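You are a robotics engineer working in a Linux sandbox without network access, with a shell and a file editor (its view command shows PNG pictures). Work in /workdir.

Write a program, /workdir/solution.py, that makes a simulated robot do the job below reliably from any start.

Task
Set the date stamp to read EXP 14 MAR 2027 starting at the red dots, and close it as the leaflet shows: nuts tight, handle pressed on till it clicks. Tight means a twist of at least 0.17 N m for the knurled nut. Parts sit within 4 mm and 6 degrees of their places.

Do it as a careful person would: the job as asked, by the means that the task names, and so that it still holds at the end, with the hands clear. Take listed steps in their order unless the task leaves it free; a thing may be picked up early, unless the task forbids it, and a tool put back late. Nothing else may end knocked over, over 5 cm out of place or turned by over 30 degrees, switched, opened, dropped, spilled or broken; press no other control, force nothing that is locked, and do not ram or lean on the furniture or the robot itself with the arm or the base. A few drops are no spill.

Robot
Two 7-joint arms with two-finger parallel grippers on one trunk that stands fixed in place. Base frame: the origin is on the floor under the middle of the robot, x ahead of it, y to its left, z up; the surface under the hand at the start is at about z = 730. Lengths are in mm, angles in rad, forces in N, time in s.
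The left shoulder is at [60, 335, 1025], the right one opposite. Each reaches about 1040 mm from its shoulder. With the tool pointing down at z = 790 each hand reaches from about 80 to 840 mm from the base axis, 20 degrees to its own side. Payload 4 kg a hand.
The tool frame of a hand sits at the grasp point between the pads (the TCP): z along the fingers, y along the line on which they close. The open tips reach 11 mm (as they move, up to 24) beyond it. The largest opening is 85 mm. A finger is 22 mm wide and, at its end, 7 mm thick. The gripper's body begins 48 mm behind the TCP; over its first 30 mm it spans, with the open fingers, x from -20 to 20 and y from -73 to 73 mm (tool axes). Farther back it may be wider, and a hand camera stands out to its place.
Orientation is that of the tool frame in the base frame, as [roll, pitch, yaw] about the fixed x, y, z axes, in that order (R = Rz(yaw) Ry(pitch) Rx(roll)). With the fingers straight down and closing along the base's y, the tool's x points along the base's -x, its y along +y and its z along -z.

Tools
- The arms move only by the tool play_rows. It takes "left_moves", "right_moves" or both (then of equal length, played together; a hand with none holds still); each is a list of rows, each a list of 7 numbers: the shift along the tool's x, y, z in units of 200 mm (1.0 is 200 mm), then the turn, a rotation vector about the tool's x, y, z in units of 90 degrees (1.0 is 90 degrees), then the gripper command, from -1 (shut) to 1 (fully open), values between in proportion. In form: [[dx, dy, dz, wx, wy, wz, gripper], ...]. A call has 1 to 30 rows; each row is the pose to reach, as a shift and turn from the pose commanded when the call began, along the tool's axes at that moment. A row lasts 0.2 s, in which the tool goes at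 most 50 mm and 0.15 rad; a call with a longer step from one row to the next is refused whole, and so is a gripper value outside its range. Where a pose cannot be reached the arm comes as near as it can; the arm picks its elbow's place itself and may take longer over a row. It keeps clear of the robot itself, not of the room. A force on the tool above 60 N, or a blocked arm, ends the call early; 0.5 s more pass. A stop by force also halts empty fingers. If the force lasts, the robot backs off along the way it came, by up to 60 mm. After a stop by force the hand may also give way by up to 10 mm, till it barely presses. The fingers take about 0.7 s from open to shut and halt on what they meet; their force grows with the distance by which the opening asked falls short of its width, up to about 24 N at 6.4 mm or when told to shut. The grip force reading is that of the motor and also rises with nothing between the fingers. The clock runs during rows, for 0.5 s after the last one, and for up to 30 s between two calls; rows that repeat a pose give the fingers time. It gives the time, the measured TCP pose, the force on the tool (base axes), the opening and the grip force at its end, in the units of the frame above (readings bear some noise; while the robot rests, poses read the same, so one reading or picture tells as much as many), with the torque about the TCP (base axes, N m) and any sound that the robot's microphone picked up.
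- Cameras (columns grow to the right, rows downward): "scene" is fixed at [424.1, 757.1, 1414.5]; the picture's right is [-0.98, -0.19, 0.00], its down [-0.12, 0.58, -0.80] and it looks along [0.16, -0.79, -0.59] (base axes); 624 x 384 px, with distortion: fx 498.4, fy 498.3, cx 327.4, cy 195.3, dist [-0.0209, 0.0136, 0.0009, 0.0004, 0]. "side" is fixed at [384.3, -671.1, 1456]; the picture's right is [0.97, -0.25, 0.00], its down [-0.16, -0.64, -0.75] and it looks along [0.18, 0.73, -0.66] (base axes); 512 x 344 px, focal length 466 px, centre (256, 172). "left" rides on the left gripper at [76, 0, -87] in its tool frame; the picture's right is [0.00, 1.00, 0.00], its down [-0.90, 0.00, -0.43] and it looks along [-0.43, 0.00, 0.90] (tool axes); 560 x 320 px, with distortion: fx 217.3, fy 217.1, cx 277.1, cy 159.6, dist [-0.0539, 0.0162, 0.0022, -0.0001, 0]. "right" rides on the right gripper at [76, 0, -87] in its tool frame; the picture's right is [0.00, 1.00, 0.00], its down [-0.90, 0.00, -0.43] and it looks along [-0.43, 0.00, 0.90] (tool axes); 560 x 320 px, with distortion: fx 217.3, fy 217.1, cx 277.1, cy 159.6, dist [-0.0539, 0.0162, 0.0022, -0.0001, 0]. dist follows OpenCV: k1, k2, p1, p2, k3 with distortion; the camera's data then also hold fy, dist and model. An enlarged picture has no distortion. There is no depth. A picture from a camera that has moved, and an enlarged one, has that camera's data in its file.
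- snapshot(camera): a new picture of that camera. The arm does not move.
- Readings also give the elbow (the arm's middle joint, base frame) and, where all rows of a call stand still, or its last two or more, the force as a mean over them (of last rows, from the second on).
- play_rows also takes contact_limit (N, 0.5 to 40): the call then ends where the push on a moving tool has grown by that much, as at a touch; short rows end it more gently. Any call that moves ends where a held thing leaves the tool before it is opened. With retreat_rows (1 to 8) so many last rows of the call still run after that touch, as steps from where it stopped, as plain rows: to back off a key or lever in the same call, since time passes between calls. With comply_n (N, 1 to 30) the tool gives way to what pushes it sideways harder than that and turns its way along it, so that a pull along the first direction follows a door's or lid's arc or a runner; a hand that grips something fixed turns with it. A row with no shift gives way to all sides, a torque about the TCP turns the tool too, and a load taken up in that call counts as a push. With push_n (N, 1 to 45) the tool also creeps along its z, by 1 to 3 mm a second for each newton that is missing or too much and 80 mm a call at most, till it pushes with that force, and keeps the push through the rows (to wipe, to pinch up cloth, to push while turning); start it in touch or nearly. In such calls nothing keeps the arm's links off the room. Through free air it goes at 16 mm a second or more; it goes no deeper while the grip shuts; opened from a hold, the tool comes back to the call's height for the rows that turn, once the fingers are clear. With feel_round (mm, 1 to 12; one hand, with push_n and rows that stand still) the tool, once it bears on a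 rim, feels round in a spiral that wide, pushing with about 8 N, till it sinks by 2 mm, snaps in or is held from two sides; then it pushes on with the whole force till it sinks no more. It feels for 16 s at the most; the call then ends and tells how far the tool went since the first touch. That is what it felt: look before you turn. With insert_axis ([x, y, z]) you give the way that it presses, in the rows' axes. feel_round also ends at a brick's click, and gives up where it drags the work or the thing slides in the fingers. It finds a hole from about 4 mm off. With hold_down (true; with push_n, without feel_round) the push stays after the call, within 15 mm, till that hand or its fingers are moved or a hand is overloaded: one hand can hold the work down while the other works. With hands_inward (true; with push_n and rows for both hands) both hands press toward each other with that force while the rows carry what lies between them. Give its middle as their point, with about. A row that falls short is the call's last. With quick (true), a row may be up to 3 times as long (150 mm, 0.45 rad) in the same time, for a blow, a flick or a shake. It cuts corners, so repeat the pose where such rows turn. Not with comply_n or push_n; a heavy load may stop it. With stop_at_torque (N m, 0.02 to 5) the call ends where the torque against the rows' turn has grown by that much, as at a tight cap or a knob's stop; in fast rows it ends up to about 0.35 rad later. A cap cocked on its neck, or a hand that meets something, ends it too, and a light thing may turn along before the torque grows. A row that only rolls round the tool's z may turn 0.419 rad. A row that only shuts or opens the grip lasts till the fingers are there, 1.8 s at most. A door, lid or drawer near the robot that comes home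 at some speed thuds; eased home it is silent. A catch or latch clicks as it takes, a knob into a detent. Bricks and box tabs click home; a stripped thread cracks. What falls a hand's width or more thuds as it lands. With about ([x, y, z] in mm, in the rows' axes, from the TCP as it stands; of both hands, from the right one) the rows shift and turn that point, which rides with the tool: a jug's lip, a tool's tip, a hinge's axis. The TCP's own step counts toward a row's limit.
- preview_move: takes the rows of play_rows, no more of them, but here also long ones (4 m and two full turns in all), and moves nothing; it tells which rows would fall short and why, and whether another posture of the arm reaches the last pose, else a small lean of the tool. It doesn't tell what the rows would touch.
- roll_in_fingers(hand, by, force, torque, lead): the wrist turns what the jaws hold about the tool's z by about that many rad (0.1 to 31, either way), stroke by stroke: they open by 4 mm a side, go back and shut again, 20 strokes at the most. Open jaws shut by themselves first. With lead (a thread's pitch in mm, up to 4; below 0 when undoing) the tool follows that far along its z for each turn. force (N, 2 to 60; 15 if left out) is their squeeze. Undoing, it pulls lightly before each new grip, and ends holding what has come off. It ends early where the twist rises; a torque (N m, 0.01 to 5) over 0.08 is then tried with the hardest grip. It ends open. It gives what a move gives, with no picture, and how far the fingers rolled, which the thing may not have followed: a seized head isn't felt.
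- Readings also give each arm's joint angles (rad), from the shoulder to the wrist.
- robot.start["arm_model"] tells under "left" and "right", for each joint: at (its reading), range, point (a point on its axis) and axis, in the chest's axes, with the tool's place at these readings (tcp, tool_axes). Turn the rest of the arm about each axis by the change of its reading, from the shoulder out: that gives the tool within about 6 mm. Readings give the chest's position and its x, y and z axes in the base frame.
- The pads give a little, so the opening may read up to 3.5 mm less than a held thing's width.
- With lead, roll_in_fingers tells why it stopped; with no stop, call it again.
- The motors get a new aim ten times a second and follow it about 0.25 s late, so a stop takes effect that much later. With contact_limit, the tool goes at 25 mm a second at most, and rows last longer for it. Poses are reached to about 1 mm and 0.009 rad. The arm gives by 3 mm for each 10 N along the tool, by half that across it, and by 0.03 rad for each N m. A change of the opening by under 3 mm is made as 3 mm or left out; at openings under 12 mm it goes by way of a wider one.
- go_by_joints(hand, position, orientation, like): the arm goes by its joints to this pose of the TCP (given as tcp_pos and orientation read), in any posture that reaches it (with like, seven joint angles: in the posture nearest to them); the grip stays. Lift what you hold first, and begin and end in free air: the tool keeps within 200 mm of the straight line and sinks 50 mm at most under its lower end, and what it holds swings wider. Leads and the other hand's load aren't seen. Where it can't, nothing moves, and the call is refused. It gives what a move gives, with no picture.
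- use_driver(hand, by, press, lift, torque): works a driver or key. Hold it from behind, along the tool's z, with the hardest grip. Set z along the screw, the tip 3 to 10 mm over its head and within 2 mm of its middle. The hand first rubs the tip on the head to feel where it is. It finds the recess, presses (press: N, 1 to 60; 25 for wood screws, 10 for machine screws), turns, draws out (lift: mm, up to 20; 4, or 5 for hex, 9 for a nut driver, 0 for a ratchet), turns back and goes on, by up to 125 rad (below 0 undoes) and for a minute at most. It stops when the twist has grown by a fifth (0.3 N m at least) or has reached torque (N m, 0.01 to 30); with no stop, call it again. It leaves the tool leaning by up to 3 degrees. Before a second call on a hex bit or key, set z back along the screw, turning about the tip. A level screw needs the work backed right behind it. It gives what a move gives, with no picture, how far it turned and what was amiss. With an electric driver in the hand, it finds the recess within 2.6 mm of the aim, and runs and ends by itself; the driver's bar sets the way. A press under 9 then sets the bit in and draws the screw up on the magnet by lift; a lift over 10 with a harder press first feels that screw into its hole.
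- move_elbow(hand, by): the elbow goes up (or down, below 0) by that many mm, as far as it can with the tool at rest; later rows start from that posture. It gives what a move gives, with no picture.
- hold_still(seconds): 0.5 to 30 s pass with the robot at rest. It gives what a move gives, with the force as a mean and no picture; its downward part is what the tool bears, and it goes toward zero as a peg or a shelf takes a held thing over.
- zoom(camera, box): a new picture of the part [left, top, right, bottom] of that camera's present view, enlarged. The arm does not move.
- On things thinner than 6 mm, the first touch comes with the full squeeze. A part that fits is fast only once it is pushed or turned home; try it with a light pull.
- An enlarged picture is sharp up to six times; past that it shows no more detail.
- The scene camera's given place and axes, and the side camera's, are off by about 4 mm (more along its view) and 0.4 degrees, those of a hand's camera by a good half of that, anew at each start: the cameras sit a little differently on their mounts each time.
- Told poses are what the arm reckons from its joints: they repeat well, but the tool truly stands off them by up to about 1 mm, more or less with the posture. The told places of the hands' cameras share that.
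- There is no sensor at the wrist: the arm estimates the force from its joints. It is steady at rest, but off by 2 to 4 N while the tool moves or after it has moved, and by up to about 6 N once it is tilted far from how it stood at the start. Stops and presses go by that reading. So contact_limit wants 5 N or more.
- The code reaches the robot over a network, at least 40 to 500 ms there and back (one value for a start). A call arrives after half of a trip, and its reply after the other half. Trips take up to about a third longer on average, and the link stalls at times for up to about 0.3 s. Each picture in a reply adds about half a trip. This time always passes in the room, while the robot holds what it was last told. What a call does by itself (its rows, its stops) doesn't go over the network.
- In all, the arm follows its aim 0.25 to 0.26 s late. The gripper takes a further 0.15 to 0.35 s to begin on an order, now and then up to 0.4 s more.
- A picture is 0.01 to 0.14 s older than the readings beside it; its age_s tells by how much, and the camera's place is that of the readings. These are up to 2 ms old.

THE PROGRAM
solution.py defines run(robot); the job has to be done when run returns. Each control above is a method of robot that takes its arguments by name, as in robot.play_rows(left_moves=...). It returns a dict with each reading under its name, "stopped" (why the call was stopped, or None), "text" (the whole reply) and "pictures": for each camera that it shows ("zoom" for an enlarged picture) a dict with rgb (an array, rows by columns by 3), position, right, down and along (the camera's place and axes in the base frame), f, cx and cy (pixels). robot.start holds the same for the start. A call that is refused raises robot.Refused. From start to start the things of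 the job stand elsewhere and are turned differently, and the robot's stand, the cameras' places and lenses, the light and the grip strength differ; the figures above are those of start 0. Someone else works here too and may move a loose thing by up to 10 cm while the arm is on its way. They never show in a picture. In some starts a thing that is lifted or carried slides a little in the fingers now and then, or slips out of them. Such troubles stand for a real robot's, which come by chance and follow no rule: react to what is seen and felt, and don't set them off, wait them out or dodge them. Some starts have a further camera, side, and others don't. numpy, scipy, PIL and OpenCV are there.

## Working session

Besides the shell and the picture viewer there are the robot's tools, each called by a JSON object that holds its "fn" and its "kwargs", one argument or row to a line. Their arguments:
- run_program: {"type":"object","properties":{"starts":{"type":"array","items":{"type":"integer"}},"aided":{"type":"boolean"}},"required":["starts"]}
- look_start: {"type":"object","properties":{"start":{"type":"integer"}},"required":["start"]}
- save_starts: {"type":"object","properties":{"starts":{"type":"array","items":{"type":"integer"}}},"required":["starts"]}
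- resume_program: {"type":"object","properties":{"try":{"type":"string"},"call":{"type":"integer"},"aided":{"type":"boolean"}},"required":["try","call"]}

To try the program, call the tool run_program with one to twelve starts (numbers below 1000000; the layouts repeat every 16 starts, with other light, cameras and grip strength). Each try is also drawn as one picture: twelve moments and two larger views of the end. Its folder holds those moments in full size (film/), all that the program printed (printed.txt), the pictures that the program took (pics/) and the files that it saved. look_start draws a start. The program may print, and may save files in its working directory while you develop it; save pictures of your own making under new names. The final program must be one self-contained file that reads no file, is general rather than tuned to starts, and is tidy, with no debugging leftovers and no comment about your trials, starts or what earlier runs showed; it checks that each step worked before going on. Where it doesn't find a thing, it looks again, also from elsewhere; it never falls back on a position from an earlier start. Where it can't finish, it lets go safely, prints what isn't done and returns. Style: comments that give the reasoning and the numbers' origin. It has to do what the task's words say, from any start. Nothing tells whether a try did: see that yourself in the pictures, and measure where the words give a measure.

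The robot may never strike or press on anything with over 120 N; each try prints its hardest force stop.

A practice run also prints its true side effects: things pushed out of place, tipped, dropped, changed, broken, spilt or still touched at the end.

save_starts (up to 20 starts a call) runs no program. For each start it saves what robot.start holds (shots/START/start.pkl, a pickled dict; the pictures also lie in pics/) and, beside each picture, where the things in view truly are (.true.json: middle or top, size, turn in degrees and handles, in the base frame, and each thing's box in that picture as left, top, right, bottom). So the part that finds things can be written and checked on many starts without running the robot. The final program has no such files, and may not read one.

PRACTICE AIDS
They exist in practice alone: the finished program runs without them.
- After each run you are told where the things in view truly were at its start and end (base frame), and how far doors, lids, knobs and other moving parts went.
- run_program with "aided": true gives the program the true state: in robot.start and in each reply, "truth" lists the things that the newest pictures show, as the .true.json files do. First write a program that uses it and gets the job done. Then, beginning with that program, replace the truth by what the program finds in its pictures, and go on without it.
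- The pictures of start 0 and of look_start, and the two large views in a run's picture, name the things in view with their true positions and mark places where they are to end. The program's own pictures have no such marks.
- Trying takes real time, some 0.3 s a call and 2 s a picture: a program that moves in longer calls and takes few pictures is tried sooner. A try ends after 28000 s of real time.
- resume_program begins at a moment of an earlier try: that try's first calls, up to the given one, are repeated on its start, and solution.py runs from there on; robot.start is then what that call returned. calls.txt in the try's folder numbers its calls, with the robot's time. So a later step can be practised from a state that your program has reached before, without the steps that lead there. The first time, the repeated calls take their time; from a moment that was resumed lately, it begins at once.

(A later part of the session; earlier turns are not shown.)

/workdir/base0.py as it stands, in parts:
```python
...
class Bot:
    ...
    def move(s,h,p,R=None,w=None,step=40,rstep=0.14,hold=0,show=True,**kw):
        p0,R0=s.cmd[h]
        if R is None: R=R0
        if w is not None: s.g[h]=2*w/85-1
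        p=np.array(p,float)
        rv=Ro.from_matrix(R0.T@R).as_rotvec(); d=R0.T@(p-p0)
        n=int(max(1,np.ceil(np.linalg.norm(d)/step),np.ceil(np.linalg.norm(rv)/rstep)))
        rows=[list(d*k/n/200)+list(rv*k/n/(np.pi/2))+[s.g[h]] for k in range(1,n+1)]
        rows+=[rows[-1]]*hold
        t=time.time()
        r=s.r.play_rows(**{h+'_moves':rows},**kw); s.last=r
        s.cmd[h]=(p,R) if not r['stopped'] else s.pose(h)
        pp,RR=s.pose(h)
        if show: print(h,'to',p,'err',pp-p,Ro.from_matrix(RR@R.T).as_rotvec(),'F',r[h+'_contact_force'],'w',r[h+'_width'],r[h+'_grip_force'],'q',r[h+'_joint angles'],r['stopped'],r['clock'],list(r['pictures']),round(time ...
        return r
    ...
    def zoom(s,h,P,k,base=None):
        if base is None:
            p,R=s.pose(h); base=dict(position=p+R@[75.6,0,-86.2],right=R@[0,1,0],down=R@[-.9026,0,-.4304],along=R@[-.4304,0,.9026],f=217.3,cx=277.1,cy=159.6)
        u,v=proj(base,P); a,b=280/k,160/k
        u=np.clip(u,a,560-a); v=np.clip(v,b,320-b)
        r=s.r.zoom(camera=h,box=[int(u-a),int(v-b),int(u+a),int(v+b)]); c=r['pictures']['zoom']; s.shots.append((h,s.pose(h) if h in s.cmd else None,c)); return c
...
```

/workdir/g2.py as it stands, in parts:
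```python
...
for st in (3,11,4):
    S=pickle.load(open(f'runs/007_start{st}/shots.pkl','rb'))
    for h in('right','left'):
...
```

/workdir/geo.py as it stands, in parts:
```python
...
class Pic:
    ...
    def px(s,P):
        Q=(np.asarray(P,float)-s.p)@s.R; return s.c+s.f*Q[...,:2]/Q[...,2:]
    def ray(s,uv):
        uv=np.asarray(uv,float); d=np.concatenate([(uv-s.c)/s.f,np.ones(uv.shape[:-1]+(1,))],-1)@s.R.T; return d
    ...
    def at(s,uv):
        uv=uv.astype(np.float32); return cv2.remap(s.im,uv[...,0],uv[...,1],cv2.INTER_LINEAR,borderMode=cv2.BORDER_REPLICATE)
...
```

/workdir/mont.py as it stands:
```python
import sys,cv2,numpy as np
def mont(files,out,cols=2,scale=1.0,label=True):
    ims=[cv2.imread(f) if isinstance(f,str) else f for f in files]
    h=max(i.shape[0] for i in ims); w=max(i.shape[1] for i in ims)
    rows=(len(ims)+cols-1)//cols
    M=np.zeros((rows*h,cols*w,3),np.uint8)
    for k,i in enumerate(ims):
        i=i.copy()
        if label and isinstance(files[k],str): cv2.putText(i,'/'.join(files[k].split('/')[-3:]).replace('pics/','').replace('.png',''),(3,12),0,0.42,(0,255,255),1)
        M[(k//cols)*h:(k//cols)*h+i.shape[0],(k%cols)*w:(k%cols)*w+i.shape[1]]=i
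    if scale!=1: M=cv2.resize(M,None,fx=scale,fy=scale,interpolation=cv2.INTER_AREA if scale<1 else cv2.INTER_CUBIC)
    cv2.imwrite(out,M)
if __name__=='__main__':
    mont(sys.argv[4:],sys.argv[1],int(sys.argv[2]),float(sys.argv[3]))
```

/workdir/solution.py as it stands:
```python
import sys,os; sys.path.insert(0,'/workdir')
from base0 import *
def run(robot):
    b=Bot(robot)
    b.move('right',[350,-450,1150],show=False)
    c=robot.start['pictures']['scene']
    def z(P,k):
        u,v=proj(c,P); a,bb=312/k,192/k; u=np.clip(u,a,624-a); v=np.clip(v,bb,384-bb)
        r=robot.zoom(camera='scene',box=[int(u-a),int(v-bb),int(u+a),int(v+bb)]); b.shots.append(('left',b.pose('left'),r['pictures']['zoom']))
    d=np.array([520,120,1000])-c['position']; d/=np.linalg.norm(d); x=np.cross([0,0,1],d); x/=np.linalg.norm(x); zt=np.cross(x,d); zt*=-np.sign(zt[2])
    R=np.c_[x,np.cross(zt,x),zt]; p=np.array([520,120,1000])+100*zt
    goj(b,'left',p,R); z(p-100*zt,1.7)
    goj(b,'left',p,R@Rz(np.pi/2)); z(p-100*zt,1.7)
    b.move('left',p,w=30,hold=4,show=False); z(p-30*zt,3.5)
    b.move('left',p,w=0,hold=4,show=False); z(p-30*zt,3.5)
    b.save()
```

{"fn": "run_program", "kwargs": {
  "starts": [9]
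}}

```text
start 9: the program ran to its end; ended at 25 s after 9 calls; force stops 0; side effects: none; picture: runs/008_start9/film.png
truly, at the start (base frame, mm): expiry type block middle [651.0, -209.0, 758.0], turned 25.0 degrees; figure one type block middle [574.0, 73.0, 758.0], turned -59.0 degrees; figure four type block middle [711.0, -189.0, 758.0], turned 6.0 degrees; march type block middle [633.0, 217.0, 758.0], turned -165.0 degrees; figure two type block middle [526.0, -201.0, 758.0], turned -42.0 degrees; figure zero type block middle [537.0, -7.0, 758.0], turned -63.0 degrees; figure two type block middle [707.0, 229.0, 758.0], turned 100.0 degrees; figure seven type block middle [585.0, 342.0, 758.0], turned 79.0 degrees; brass wedge middle [728.0, -126.0, 756.0], turned -178.0 degrees; clear back plate middle [774.0, 75.0, 755.0], turned -89.0 degrees; knurled nut middle [727.0, 361.0, 748.0], turned 153.0 degrees; knurled nut middle [718.0, 300.0, 748.0], turned -120.0 degrees; stamp handle middle [779.0, -140.0, 757.0], turned -132.0 degrees; may type block middle [555.0, -90.0, 758.0], turned -95.0 degrees; figure three type block middle [645.0, -165.0, 758.0], turned -90.0 degrees; figure five type block middle [565.0, 110.0, 758.0], turned -87.0 degrees
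truly, at the end (base frame, mm): expiry type block middle [651.0, -209.0, 758.0], turned 25.0 degrees; figure one type block middle [574.0, 73.0, 758.0], turned -59.0 degrees; figure four type block middle [711.0, -189.0, 758.0], turned 6.0 degrees; march type block middle [633.0, 217.0, 758.0], turned -165.0 degrees; figure two type block middle [526.0, -201.0, 758.0], turned -42.0 degrees; figure zero type block middle [537.0, -7.0, 758.0], turned -63.0 degrees; figure two type block middle [707.0, 229.0, 758.0], turned 100.0 degrees; figure seven type block middle [585.0, 342.0, 758.0], turned 79.0 degrees; brass wedge middle [728.0, -126.0, 756.0], turned -178.0 degrees; clear back plate middle [774.0, 75.0, 755.0], turned -89.0 degrees; knurled nut middle [727.0, 361.0, 748.0], turned 153.0 degrees; knurled nut middle [718.0, 300.0, 748.0], turned -120.0 degrees; stamp handle middle [779.0, -140.0, 757.0], turned -132.0 degrees; figure five type block middle [565.0, 110.0, 758.0], turned -87.0 degrees; stamp frame middle [695.0, 75.0, 772.0], turned -90.0 degrees; may type block middle [555.0, -90.0, 758.0], turned -95.0 degrees
goj left [505.48  161.078 909.99 ] err [-0.28  -0.278  0.01 ] [-0.001  0.002 -0.005] [ 0.291  0.825 -0.5    1.253  0.573  1.574 -1.188] [0.302, 0.82, -0.478, 1.257, 0.56, 1.566, -1.173] None 15.0 7.6
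goj left [505.48  161.078 909.99 ] err [ 0.12   0.222 -0.09 ] [-0.003  0.     0.003] [ 0.291  0.825 -0.5    1.253  0.573  1.574  0.383] [0.286, 0.826, -0.504, 1.253, 0.572, 1.574, 0.38] None 20.4 4.2
```

```bash
cd /workdir; cat > g3.py <<'E'
from geo import *
from mont import mont
import glob
S=pickle.load(open(sorted(glob.glob('runs/*_start9'))[-1]+'/shots.pkl','rb')); ims=[]
for i,(h,(p,R),c) in enumerate(S):
    P=Pic(c); ax=0 if i==0 else 1; s=2.2 if i<2 else 5; A=np.arange(-130,130,1/s) if i<2 else np.arange(-60,60,1/s); Z=np.arange(-240,40,1/s) if i<2 else np.arange(-90,35,1/s)
    a,z=np.meshgrid(A,Z); W=p+a[...,None]*R[:,ax]+z[...,None]*R[:,2]
    im=np.clip(255*(P.at(P.px(W))/255)**0.6,0,255).astype(np.uint8)[...,::-1].copy()
    st=20 if i<2 else 10
    for v in range(-240,130,st):
        x=int((v-A[0])*s); y=int((v-Z[0])*s)
        ov=im.copy(); cv2.line(ov,(x,0),(x,999),(0,255,255),1); cv2.line(ov,(0,y),(999,y),(0,255,255),1); im=cv2.addWeighted(im,.75,ov,.25,0)
        cv2.putText(im,str(v),(x-8,10),0,.3,(0,0,255),1); cv2.putText(im,str(v),(0,y),0,.3,(0,0,255),1)
    ims.append(im)
mont(ims[:3],'v/a.png',3)
# leaflet corners from the scene picture of start 9 (frame at 695,75)
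s=pickle.load(open('shots/9/start.pkl','rb')); P=Pic(s['pictures']['scene'])
for uv,y in (((50,120),285),((157,275),285),((214,48),-135),((278,168),-135),((103,258),285)):
    d=P.ray(uv); print(uv,P.p+d*(y-P.p[1])/d[1]-[695,75,742])
E
python3 g3.py
```

```text
(50, 120) [296.086 210.    261.898]
(157, 275) [146.437 210.      0.632]
(214, 48) [ 295.684 -210.     264.672]
(278, 168) [ 150.186 -210.      -3.068]
(103, 258) [275.797 210.     -7.875]
```

View /workdir/v/a.png

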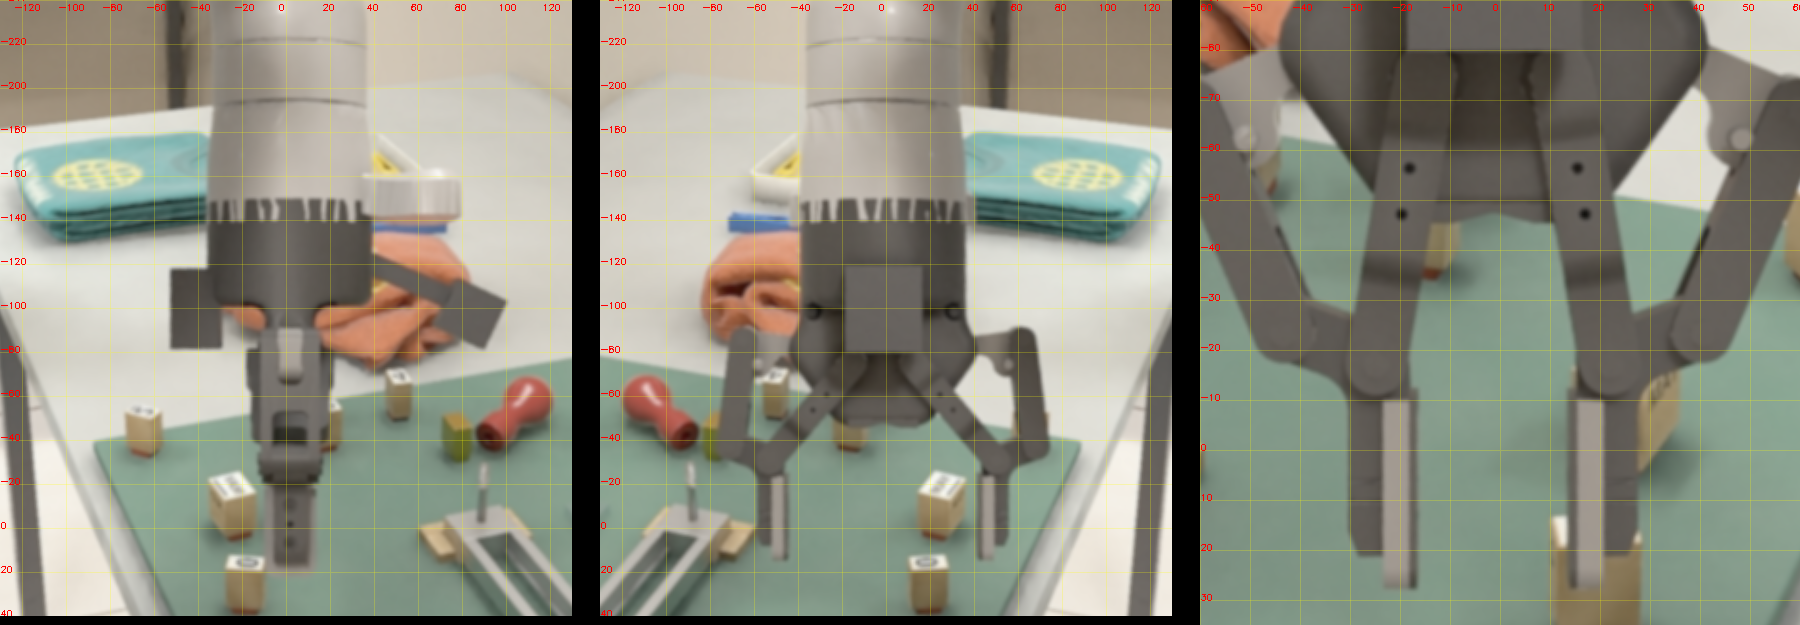

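```bash
cd /workdir
mkdir -p src; cat > src/10_geometry.py <<'E'
import cv2
import numpy as np
from scipy.spatial.transform import Rotation

X, Y, Z = np.eye(3)
rad = np.radians


class Trouble(Exception):
    """A step did not work; the message says which."""


# ---------------------------------------------------------------- poses (4 x 4 matrices, mm)

def turn(axis, angle):
    """The pose turned by angle about a unit axis through the origin."""
    x, y, z = axis
    k = np.array([[0, -z, y], [z, 0, -x], [-y, x, 0]])
    return pose(np.eye(3) + np.sin(angle) * k + (1 - np.cos(angle)) * k @ k)


def pose(axes=None, origin=(0, 0, 0)):
    t = np.eye(4)
    if axes is not None:
        t[:3, :3] = axes
    t[:3, 3] = origin
    return t


def shift(x=0, y=0, z=0):
    return pose(None, (x, y, z))


def nudge(six):
    """The pose of a shift and a rotation vector."""
    return pose(cv2.Rodrigues(np.array(six[3:], float))[0], six[:3])


def six(t):
    return np.r_[t[:3, 3], Rotation.from_matrix(t[:3, :3]).as_rotvec()]


def inv(t):
    return pose(t[:3, :3].T, -t[:3, :3].T @ t[:3, 3])


def carry(t, points):
    return np.asarray(points, float) @ t[:3, :3].T + t[:3, 3]


def at(t):
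    return t[:3, 3]


def heading(t):
    return np.arctan2(t[1, 0], t[0, 0])


def lean(t):
    """Angle between a pose's z and the vertical."""
    return np.arccos(np.clip(t[2, 2], -1, 1))


def level(t, z=None):
    """The upright pose nearest to t, at height z if given."""
    return shift(t[0, 3], t[1, 3], t[2, 3] if z is None else z) @ turn(Z, heading(t))


def gap(a, b):
    return np.linalg.norm(at(a) - at(b))


def wrap(angle):
    return (angle + np.pi) % (2 * np.pi) - np.pi


def unit(v):
    return v / np.linalg.norm(v, axis=-1, keepdims=True)


def aimed(yaw, tilt):
    """Tool axes from degrees. Yaw 0, tilt 0: fingers down, closing along y, camera towards -x.
    Tilt turns about the closing line; above 0 it lifts the camera over the fingertips."""
    return turn(Z, rad(yaw)) @ turn(Y, np.pi + rad(tilt))


def shell(low, high, step):
    """Points on the faces of a box, at most step apart."""
    ticks = [np.linspace(a, b, int(np.ceil((b - a) / step)) + 1) for a, b in zip(low, high)]
    points = np.stack(np.meshgrid(*ticks), -1).reshape(-1, 3)
    return points[(np.isclose(points, low) | np.isclose(points, high)).any(1)]


class Box:
    """An obstacle: the corners low and high in the axes of a pose."""

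    def __init__(self, t, low, high):
        self.pose = t @ shift(*np.add(low, high) / 2)
        self.half = np.subtract(high, low) / 2

    def distance(self, points):
        out = np.abs((points - at(self.pose)) @ self.pose[:3, :3]) - self.half
        return np.linalg.norm(np.maximum(out, 0), axis=-1) + np.minimum(out.max(-1), 0)


def clearance(balls, boxes):
    """Least distance between balls (rows of x, y, z, radius) and boxes."""
    return min((box.distance(balls[:, :3]) - balls[:, 3]).min() for box in boxes)


def balls(points, radius):
    return np.c_[points, np.full(len(points), float(radius))]


def moved(t, some_balls):
    return np.c_[carry(t, some_balls[:, :3]), some_balls[:, 3]]


E
cat > src/30_arm.py <<'E'
# ---------------------------------------------------------------- the arms

OPEN = 85.0
WRIST = 309.4                    # TCP to the point where the wrist's axes meet (from the arm model)
UPPER_ARM, FOREARM = 420.8, 314.4
REACH = 729.0                    # shoulder to wrist; 6 mm short of the straight arm
CAMERA = np.array([75.6, 0, -86.2])   # in the tool frame
CAMERA_TILT = rad(25.5)          # its line of sight leans this much towards the fingers


def fingertip(opening):
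    """How far the tips reach beyond the TCP: they ride on 57 mm links, 11 mm when open."""
    return min(24.5, np.sqrt(57.2 ** 2 - (opening / 2 - 4.9) ** 2) - 32)


@lru_cache(maxsize=None)
def hand_balls(opening):
    """The hand's outline in the tool frame, as measured from pictures of it. The radii are safety
    margins: small at the pads, which have to come close to things."""
    tip, inner = fingertip(opening), opening / 2
    finger = np.vstack([
        balls(shell((-11, inner, tip - 38), (11, inner + 7.5, tip), 5.5), 1),
        balls(shell((-7, inner + 14, tip - 38), (7, inner + 14.5, tip - 6), 7), 1.5),
        balls(shell((-15, inner + 2, tip - 55), (15, inner + 30, tip - 40), 10), 4),
        balls(shell((-18, 50, -90), (18, max(62, inner + 30), tip - 65), 18), 7)])
    return np.vstack([
        finger, finger * (1, -1, 1, 1),
        balls(shell((-18, -24, -80), (18, 24, -50), 16), 4),           # palm
        balls(shell((-55, -19, -120), (-35, 19, -83), 19), 7),         # box opposite the camera
        balls(shell((68, -21, -115), (99, 21, -84), 16), 7),           # camera
        balls(shell((40, -45, -162), (78, 45, -143), 30), 10),         # housing on the wrist
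        balls([(0, 0, z) for z in (-115, -145, -180, -215)], 47),
        balls([(0, 0, z) for z in (-260, -WRIST)], 68)])


class Arm:
    """One arm: its kinematics, its last readings and the plain moves."""

    def __init__(self, link, name):
        self.link, self.name = link, name
        self.side = 1 if name == "left" else -1
        start = link.robot.start
        model = start["arm_model"][name]
        chest = pose(np.array(start["chest axes"]).T, start["chest position"])
        self.zero, self.limits = np.array(model["at"]), np.array(model["range"])
        self.points = carry(chest, model["point"])
        self.axes = unit(np.array(model["axis"]) @ chest[:3, :3].T)
        self.tool = chest @ pose(Rotation.from_matrix(np.array(model["tool_axes"]).T).as_matrix(), model["tcp"])
        self.shoulder = np.r_[self.points[0, 0], self.points[1, 1:]]
        self.order = self.now        # the pose last commanded, from which rows count
        self.opening = OPEN          # the opening last commanded
        self.mount = np.eye(4)       # the camera's true pose in its told pose
        self.load = np.zeros((0, 4))  # balls round what the fingers hold, in the tool frame

    def read(self, what):
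        return np.array(self.link.last[f"{self.name}_{what}"], float)

    @property
    def now(self):
        return pose(Rotation.from_euler("xyz", self.read("orientation")).as_matrix(), self.read("tcp_pos"))

    def forward(self, joints):
        """The tool's pose and each joint's point and axis at these joint angles."""
        t, points, axes = np.eye(4), [], []
        for point, axis, angle in zip(self.points, self.axes, joints - self.zero):
            points.append(carry(t, point))
            axes.append(t[:3, :3] @ axis)
            step = turn(axis, angle)
            step[:3, 3] = point - step[:3, :3] @ point
            t = t @ step
        return t @ self.tool, np.array(points), np.array(axes)

    def stretch(self, t):
        return np.linalg.norm(carry(t, (0, 0, -WRIST)) - self.shoulder)

    def posture(self, t, reach=REACH):
        """Joint angles that reach t with the elbow up and room left in every joint, or None."""
        stretch = self.stretch(t)
        if not 300 < stretch < reach:
            return None
        way = carry(t, (0, 0, -WRIST)) - self.shoulder
        bend = np.arccos(min(0.995, (stretch ** 2 - UPPER_ARM ** 2 - FOREARM ** 2) / (2 * UPPER_ARM * FOREARM)))
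        lift = (np.arctan2(np.hypot(*way[:2]), way[2])
                - np.arctan2(FOREARM * np.sin(bend), UPPER_ARM + FOREARM * np.cos(bend)))
        free = [0, 1, 3, 4, 5, 6]
        for swivel in (-0.3, 0.35, -0.95):     # swinging the elbow shifts the last joint's dead zone
            q = np.array([-self.side * np.arctan2(way[1], way[0]), lift, swivel, bend, 0, np.pi - lift - bend, 0])
            tool, _, axes = self.forward(q)
            left = inv(tool) @ t
            q[6] = np.arctan2(left[1, 0] - left[0, 1], left[0, 0] + left[1, 1]) * np.sign(axes[6] @ tool[:3, 2])
            for _ in range(25):
                tool, points, axes = self.forward(q)
                # 300 mm per rad weighs turns like shifts
                miss = np.r_[at(t) - at(tool), 300 * cv2.Rodrigues(t[:3, :3] @ tool[:3, :3].T)[0].ravel()]
                if np.linalg.norm(miss) < 0.5:
                    q = wrap(q)
                    room = np.minimum(q - self.limits[:, 0], self.limits[:, 1] - q)
                    # a nearly straight wrist (sixth joint) would swing round in small moves
                    if (room > (0.1, 0.1, 0.1, 0.02, 0.5, 0.1, 0.2)).all() and q[5] > 0.3:
                        return q
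                    break
                slope = np.vstack([np.cross(axes, at(tool) - points).T, 300 * axes.T])[:, free]
                step = np.linalg.solve(slope.T @ slope + 25 * np.eye(6), slope.T @ miss)
                q[free] += step * min(1, 0.5 / np.abs(step).max())
        return None

    def outline(self, joints):
        """Balls round hand, load and forearm at these joint angles, and the tool's pose."""
        tool, points, _ = self.forward(joints)
        hand = moved(tool, np.vstack([hand_balls(round(self.opening))[::3], self.load]))
        return np.vstack([hand, balls(np.linspace(points[3], points[5], 6), 60)]), tool

    def play(self, poses, **options):
        """Play one row for each of these poses (base frame); returns the reply."""
        rows = [six(inv(self.order) @ t) / (200, 200, 200, np.pi / 2, np.pi / 2, np.pi / 2) for t in poses]
        rows = [[*map(float, row), 2 * self.opening / OPEN - 1] for row in rows]
        reply = self.link.call("play_rows", **{self.name + "_moves": rows}, **options)
        # after a stop, a push or a row that fell short the arm is not where the rows said
        lost = reply["stopped"] or "push_n" in options or gap(self.now, poses[-1]) > 12
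        self.order = self.now if lost else poses[-1]
        return reply

    def line(self, goal, step=20.0, rest=0, **options):
        """Go straight to goal by step mm a row, then stay for rest rows."""
        way = six(inv(self.order) @ goal)
        count = int(np.clip(np.ceil(max(np.linalg.norm(way[:3]) / step, np.linalg.norm(way[3:]) / 0.1)), 1, 30 - rest))
        return self.play([self.order @ nudge(way * (k + 1) / count) for k in range(count)] + [goal] * rest, **options)

    def slide(self, way, step=20.0, **options):
        return self.line(shift(*way) @ self.order, step, **options)

    def set_fingers(self, opening):
        """Open or shut; a row that does nothing else lasts till the fingers are there."""
        if opening != self.opening:
            self.opening = opening
            self.play([self.order] * 2)
        return float(self.read("width"))

    def swing(self, goal, joints):
        reply = self.link.call("go_by_joints", hand=self.name, position=at(goal).tolist(), like=joints.tolist(),
                               orientation=Rotation.from_matrix(goal[:3, :3]).as_euler("xyz").tolist())
        self.order = self.now if reply["stopped"] else goal
        return reply

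    def camera(self, tool=None):
        """The camera's pose (picture's right, its down, line of sight) with the tool at this pose."""
        tool = self.now if tool is None else tool
        return tool @ shift(*CAMERA) @ turn(Y, -CAMERA_TILT) @ turn(Z, np.pi / 2) @ self.mount

    def picture(self, point, span):
        """An enlarged picture round a point, at least span mm high there if the lens allows."""
        lens = self.link.robot.start["pictures"][self.name]
        height, width = lens["rgb"].shape[:2]
        x, y, depth = carry(inv(self.camera()), point)
        half = np.array([width, height]) / 2 / np.clip(height * depth / (lens["f"] * span), 1, 6)
        centre = np.clip((lens["cx"] + lens["f"] * x / depth, lens["cy"] + lens["f"] * y / depth),
                         half, (width, height) - half)
        box = np.rint(np.r_[centre - half, centre + half]).astype(int).tolist()
        data = self.link.robot.zoom(camera=self.name, box=box)["pictures"]["zoom"]
        self.link.keep(self, data)  #DBG
        return Picture(data, self)


class Link:
    """The robot and its latest readings."""

    def __init__(self, robot):
        self.robot, self.last = robot, robot.start
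        self.calls, self.pics, self.logf = 0, 0, open("log.txt", "w", buffering=1)  #DBG

    def call(self, control, **arguments):
        self.last = getattr(self.robot, control)(**arguments)
        self.note(control, arguments)  #DBG
        return self.last
#DBG<

    def note(self, control, a):
        self.calls += 1
        r = self.last
        h = a.get("hand") or ("left" if "left_moves" in a else "right")
        o = {k: v for k, v in a.items() if k not in ("left_moves", "right_moves", "hand", "position", "like", "orientation")}
        extra = [l for l in r["text"].split("\n") if not l.startswith(("left_", "right_", "chest", "clock", "left joints", "right joints"))]
        self.log(f"  [{self.calls}] {r['clock']} {control} {h} {o or ''} p{r[h + '_tcp_pos']} F{r[h + '_contact_force']} T{r[h + '_torque']} w{r[h + '_width']} g{r[h + '_grip_force']}", r["stopped"] or "", *extra)

    def log(self, *a):
        print(*a, file=self.logf)

    def keep(self, arm, data):
        import pickle
        self.calls += 1
        self.pics += 1
        d = dict(data)
        d["rgb"] = cv2.imencode(".png", data["rgb"])[1]
        pickle.dump(dict(data=d, hand=arm.name, tool=arm.now, mount=arm.mount, opening=float(arm.read("width")), truth=self.last.get("truth")), open(f"p{self.calls:04d}.pkl", "wb"))
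        self.log(f"  [{self.calls}] picture {arm.name} f{data['f']}")
#DBG>


E
cat > build.py <<'E'
import glob,sys,re
final='final' in sys.argv
src=''.join(open(f).read() for f in sorted(glob.glob('/workdir/src/[0-9]*.py')))
if final:
    src=re.sub(r'#DBG<\n.*?#DBG>\n','',src,flags=re.S)
    src=''.join(l for l in src.splitlines(True) if not l.rstrip().endswith('#DBG'))
open('/workdir/lib.py','w').write(src)
extra=[a for a in sys.argv[1:] if a.endswith('.py')]
for e in extra: src+='\n'+open(e).read()
open('/workdir/solution.py','w').write(src.rstrip()+'\n')
E
cat > src/00_head.py <<'E'
"""Sets the date stamp to EXP 14 MAR 2027 and closes it as its leaflet shows."""
from functools import lru_cache

E
cat > src/40_picture.py <<'E'
class Picture:
    def __init__(self,data,arm): pass
E
cat > exp1.py <<'E'
FR={0:(695,25,-90),1:(695,75,-90),2:(695,25,-90),3:(575,45,0),4:(575,45,0),5:(695,-25,-90),6:(695,75,-90),7:(695,-25,-90),8:(695,-25,-90),9:(695,75,-90),10:(695,25,-90),11:(575,45,0),12:(625,-5,0),13:(695,-125,-90),14:(695,75,-90),15:(695,25,-90)}
def run(robot):
    import os,pickle
    st=int(os.getcwd().split('start')[-1]); fx,fy,fyaw=FR[st%16]; F=shift(fx,fy,760)@turn(Z,rad(fyaw))
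    L=Link(robot); arms=[Arm(L,'left'),Arm(L,'right')]
    pickle.dump(robot.start['truth'],open('truth.pkl','wb'))
    boxes=[Box(F@shift(0,146,-18)@turn(X,rad(-30)),(-210,0,0),(210,100,306)),Box(F,(-900,-400,-100),(900,600,45))]
    def park(a):
        t=shift(280,a.side*400,1170)@aimed(180+a.side*10,0); a.swing(t,a.posture(t))
    for a in arms:
        a.slide((0,0,1150-a.now[2,3]),40); park(a)
    def vp(P,dist,yaw,tilt):
        R=aimed(yaw,tilt); sight=carry(R,(-np.sin(rad(15)),0,np.cos(rad(15))))
        return shift(*(P-dist*sight-carry(R,CAMERA)))@R
    a=arms[1]; t=vp(np.array([680,0,760]),500,180,15); a.swing(t,a.posture(t)); a.picture((640,0,760),900); a.picture((640,0,760),450)
    a.picture(at(F),170); a.picture(carry(F,(-94,0,0)),100)
    park(a); cur=None
    def look(P,dist,spans):
        nonlocal cur
        C=[]
        for a in arms:
            for yaw in range(30,360,30):
                for tilt in (15,25,35,45,55):
                    t=vp(P,dist,yaw,tilt)
                    C.append((abs(tilt-15)+abs(yaw-180)/10+(12 if cur and a is not cur else 0),a.name,yaw,tilt,a,t))
        for c in sorted(C,key=lambda c:c[:4]):
            a,t=c[4:]; q=a.posture(t)
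            if q is None or clearance(a.outline(q)[0],boxes)<10: continue
            if cur and a is not cur:
                if cur.now[2,3]<950: cur.slide((-60,0,100),40)
                park(cur)
            cur=a; q0=a.read('joint angles')
            if min(clearance(a.outline(q0+(q-q0)*s)[0],boxes) for s in np.linspace(0,1,10))<0: L.log('path blocked'); continue
            try: a.swing(t,q)
            except robot.Refused as e: L.log(e); continue
            L.log('view',P,c[1:4])
            for s in spans: a.picture(P,s)
            return
        L.log('no view',P)
    for u,vs in ((-260,(-160,-40,80)),(-90,(80,-40,-160)),(90,(-160,-40,80)),(260,(80,-40,-160))):
        for v in vs: look(carry(F,(u,v,0)),330,[200])
    T=robot.start['truth']
    for t in sorted(T,key=lambda t:-t['centre'][1]):
        if t['name'] in('leaflet','green work board'): continue
        P=np.array(t['centre'])
        look(P,220 if t['size'][0]>100 else 190,[240,130,50] if t['size'][0]>100 else [130,55] if t['size'][2]<50 else [130,80])
E
python3 build.py exp1.py; python3 - <<'E'
import sys; sys.path.insert(0,'/workdir')
from lib import *
import pickle,time
class R: start=pickle.load(open('shots/4/start.pkl','rb'))
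L=Link(R); a=Arm(L,'left'); b=Arm(L,'right')
c=R.start['pictures']['left']; print(a.camera().round(3), c['right'],c['down'],c['along'],c['position'])
for x in (a,b):
    t=shift(280,x.side*400,1170)@aimed(180+x.side*10,0); t0=time.time(); q=x.posture(t); print(q,time.time()-t0,x.forward(q)[1][3]); print(len(hand_balls(30)),fingertip(85),fingertip(30))
E
rm -f log.txt
```

```text
[[-2.00000e-03  9.03000e-01  4.31000e-01  3.58300e+02]
 [ 1.00000e+00  2.00000e-03  0.00000e+00  1.52115e+02]
 [-0.00000e+00  4.31000e-01 -9.03000e-01  1.13680e+03]
 [ 0.00000e+00  0.00000e+00  0.00000e+00  1.00000e+00]] [-8.0e-04  1.0e+00 -1.1e-03] [0.903  0.0012 0.4297] [ 4.297e-01 -7.000e-04 -9.030e-01] [ 358.3  151.9 1136.4]
[-0.72423931 -0.19658255 -0.3         1.62204056 -0.0582571   1.70733074
  0.24766091] 0.0013425350189208984 [  -6.89655493  278.51146243 1437.07964317]
546 11.105452091353825 24.301243325525235
[-0.72513535 -0.19712033 -0.3         1.62239265 -0.0585252   1.70756251
  0.24756913] 0.0009543895721435547 [  -6.77194002 -278.42159312 1437.07288263]
546 11.105452091353825 24.301243325525235
```

```bash
cd /workdir; sed -i 's/shift(280,a.side\*400,1170)/shift(370,a.side*400,1170)/' exp1.py; python3 build.py exp1.py
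```

```text
(no output)
```

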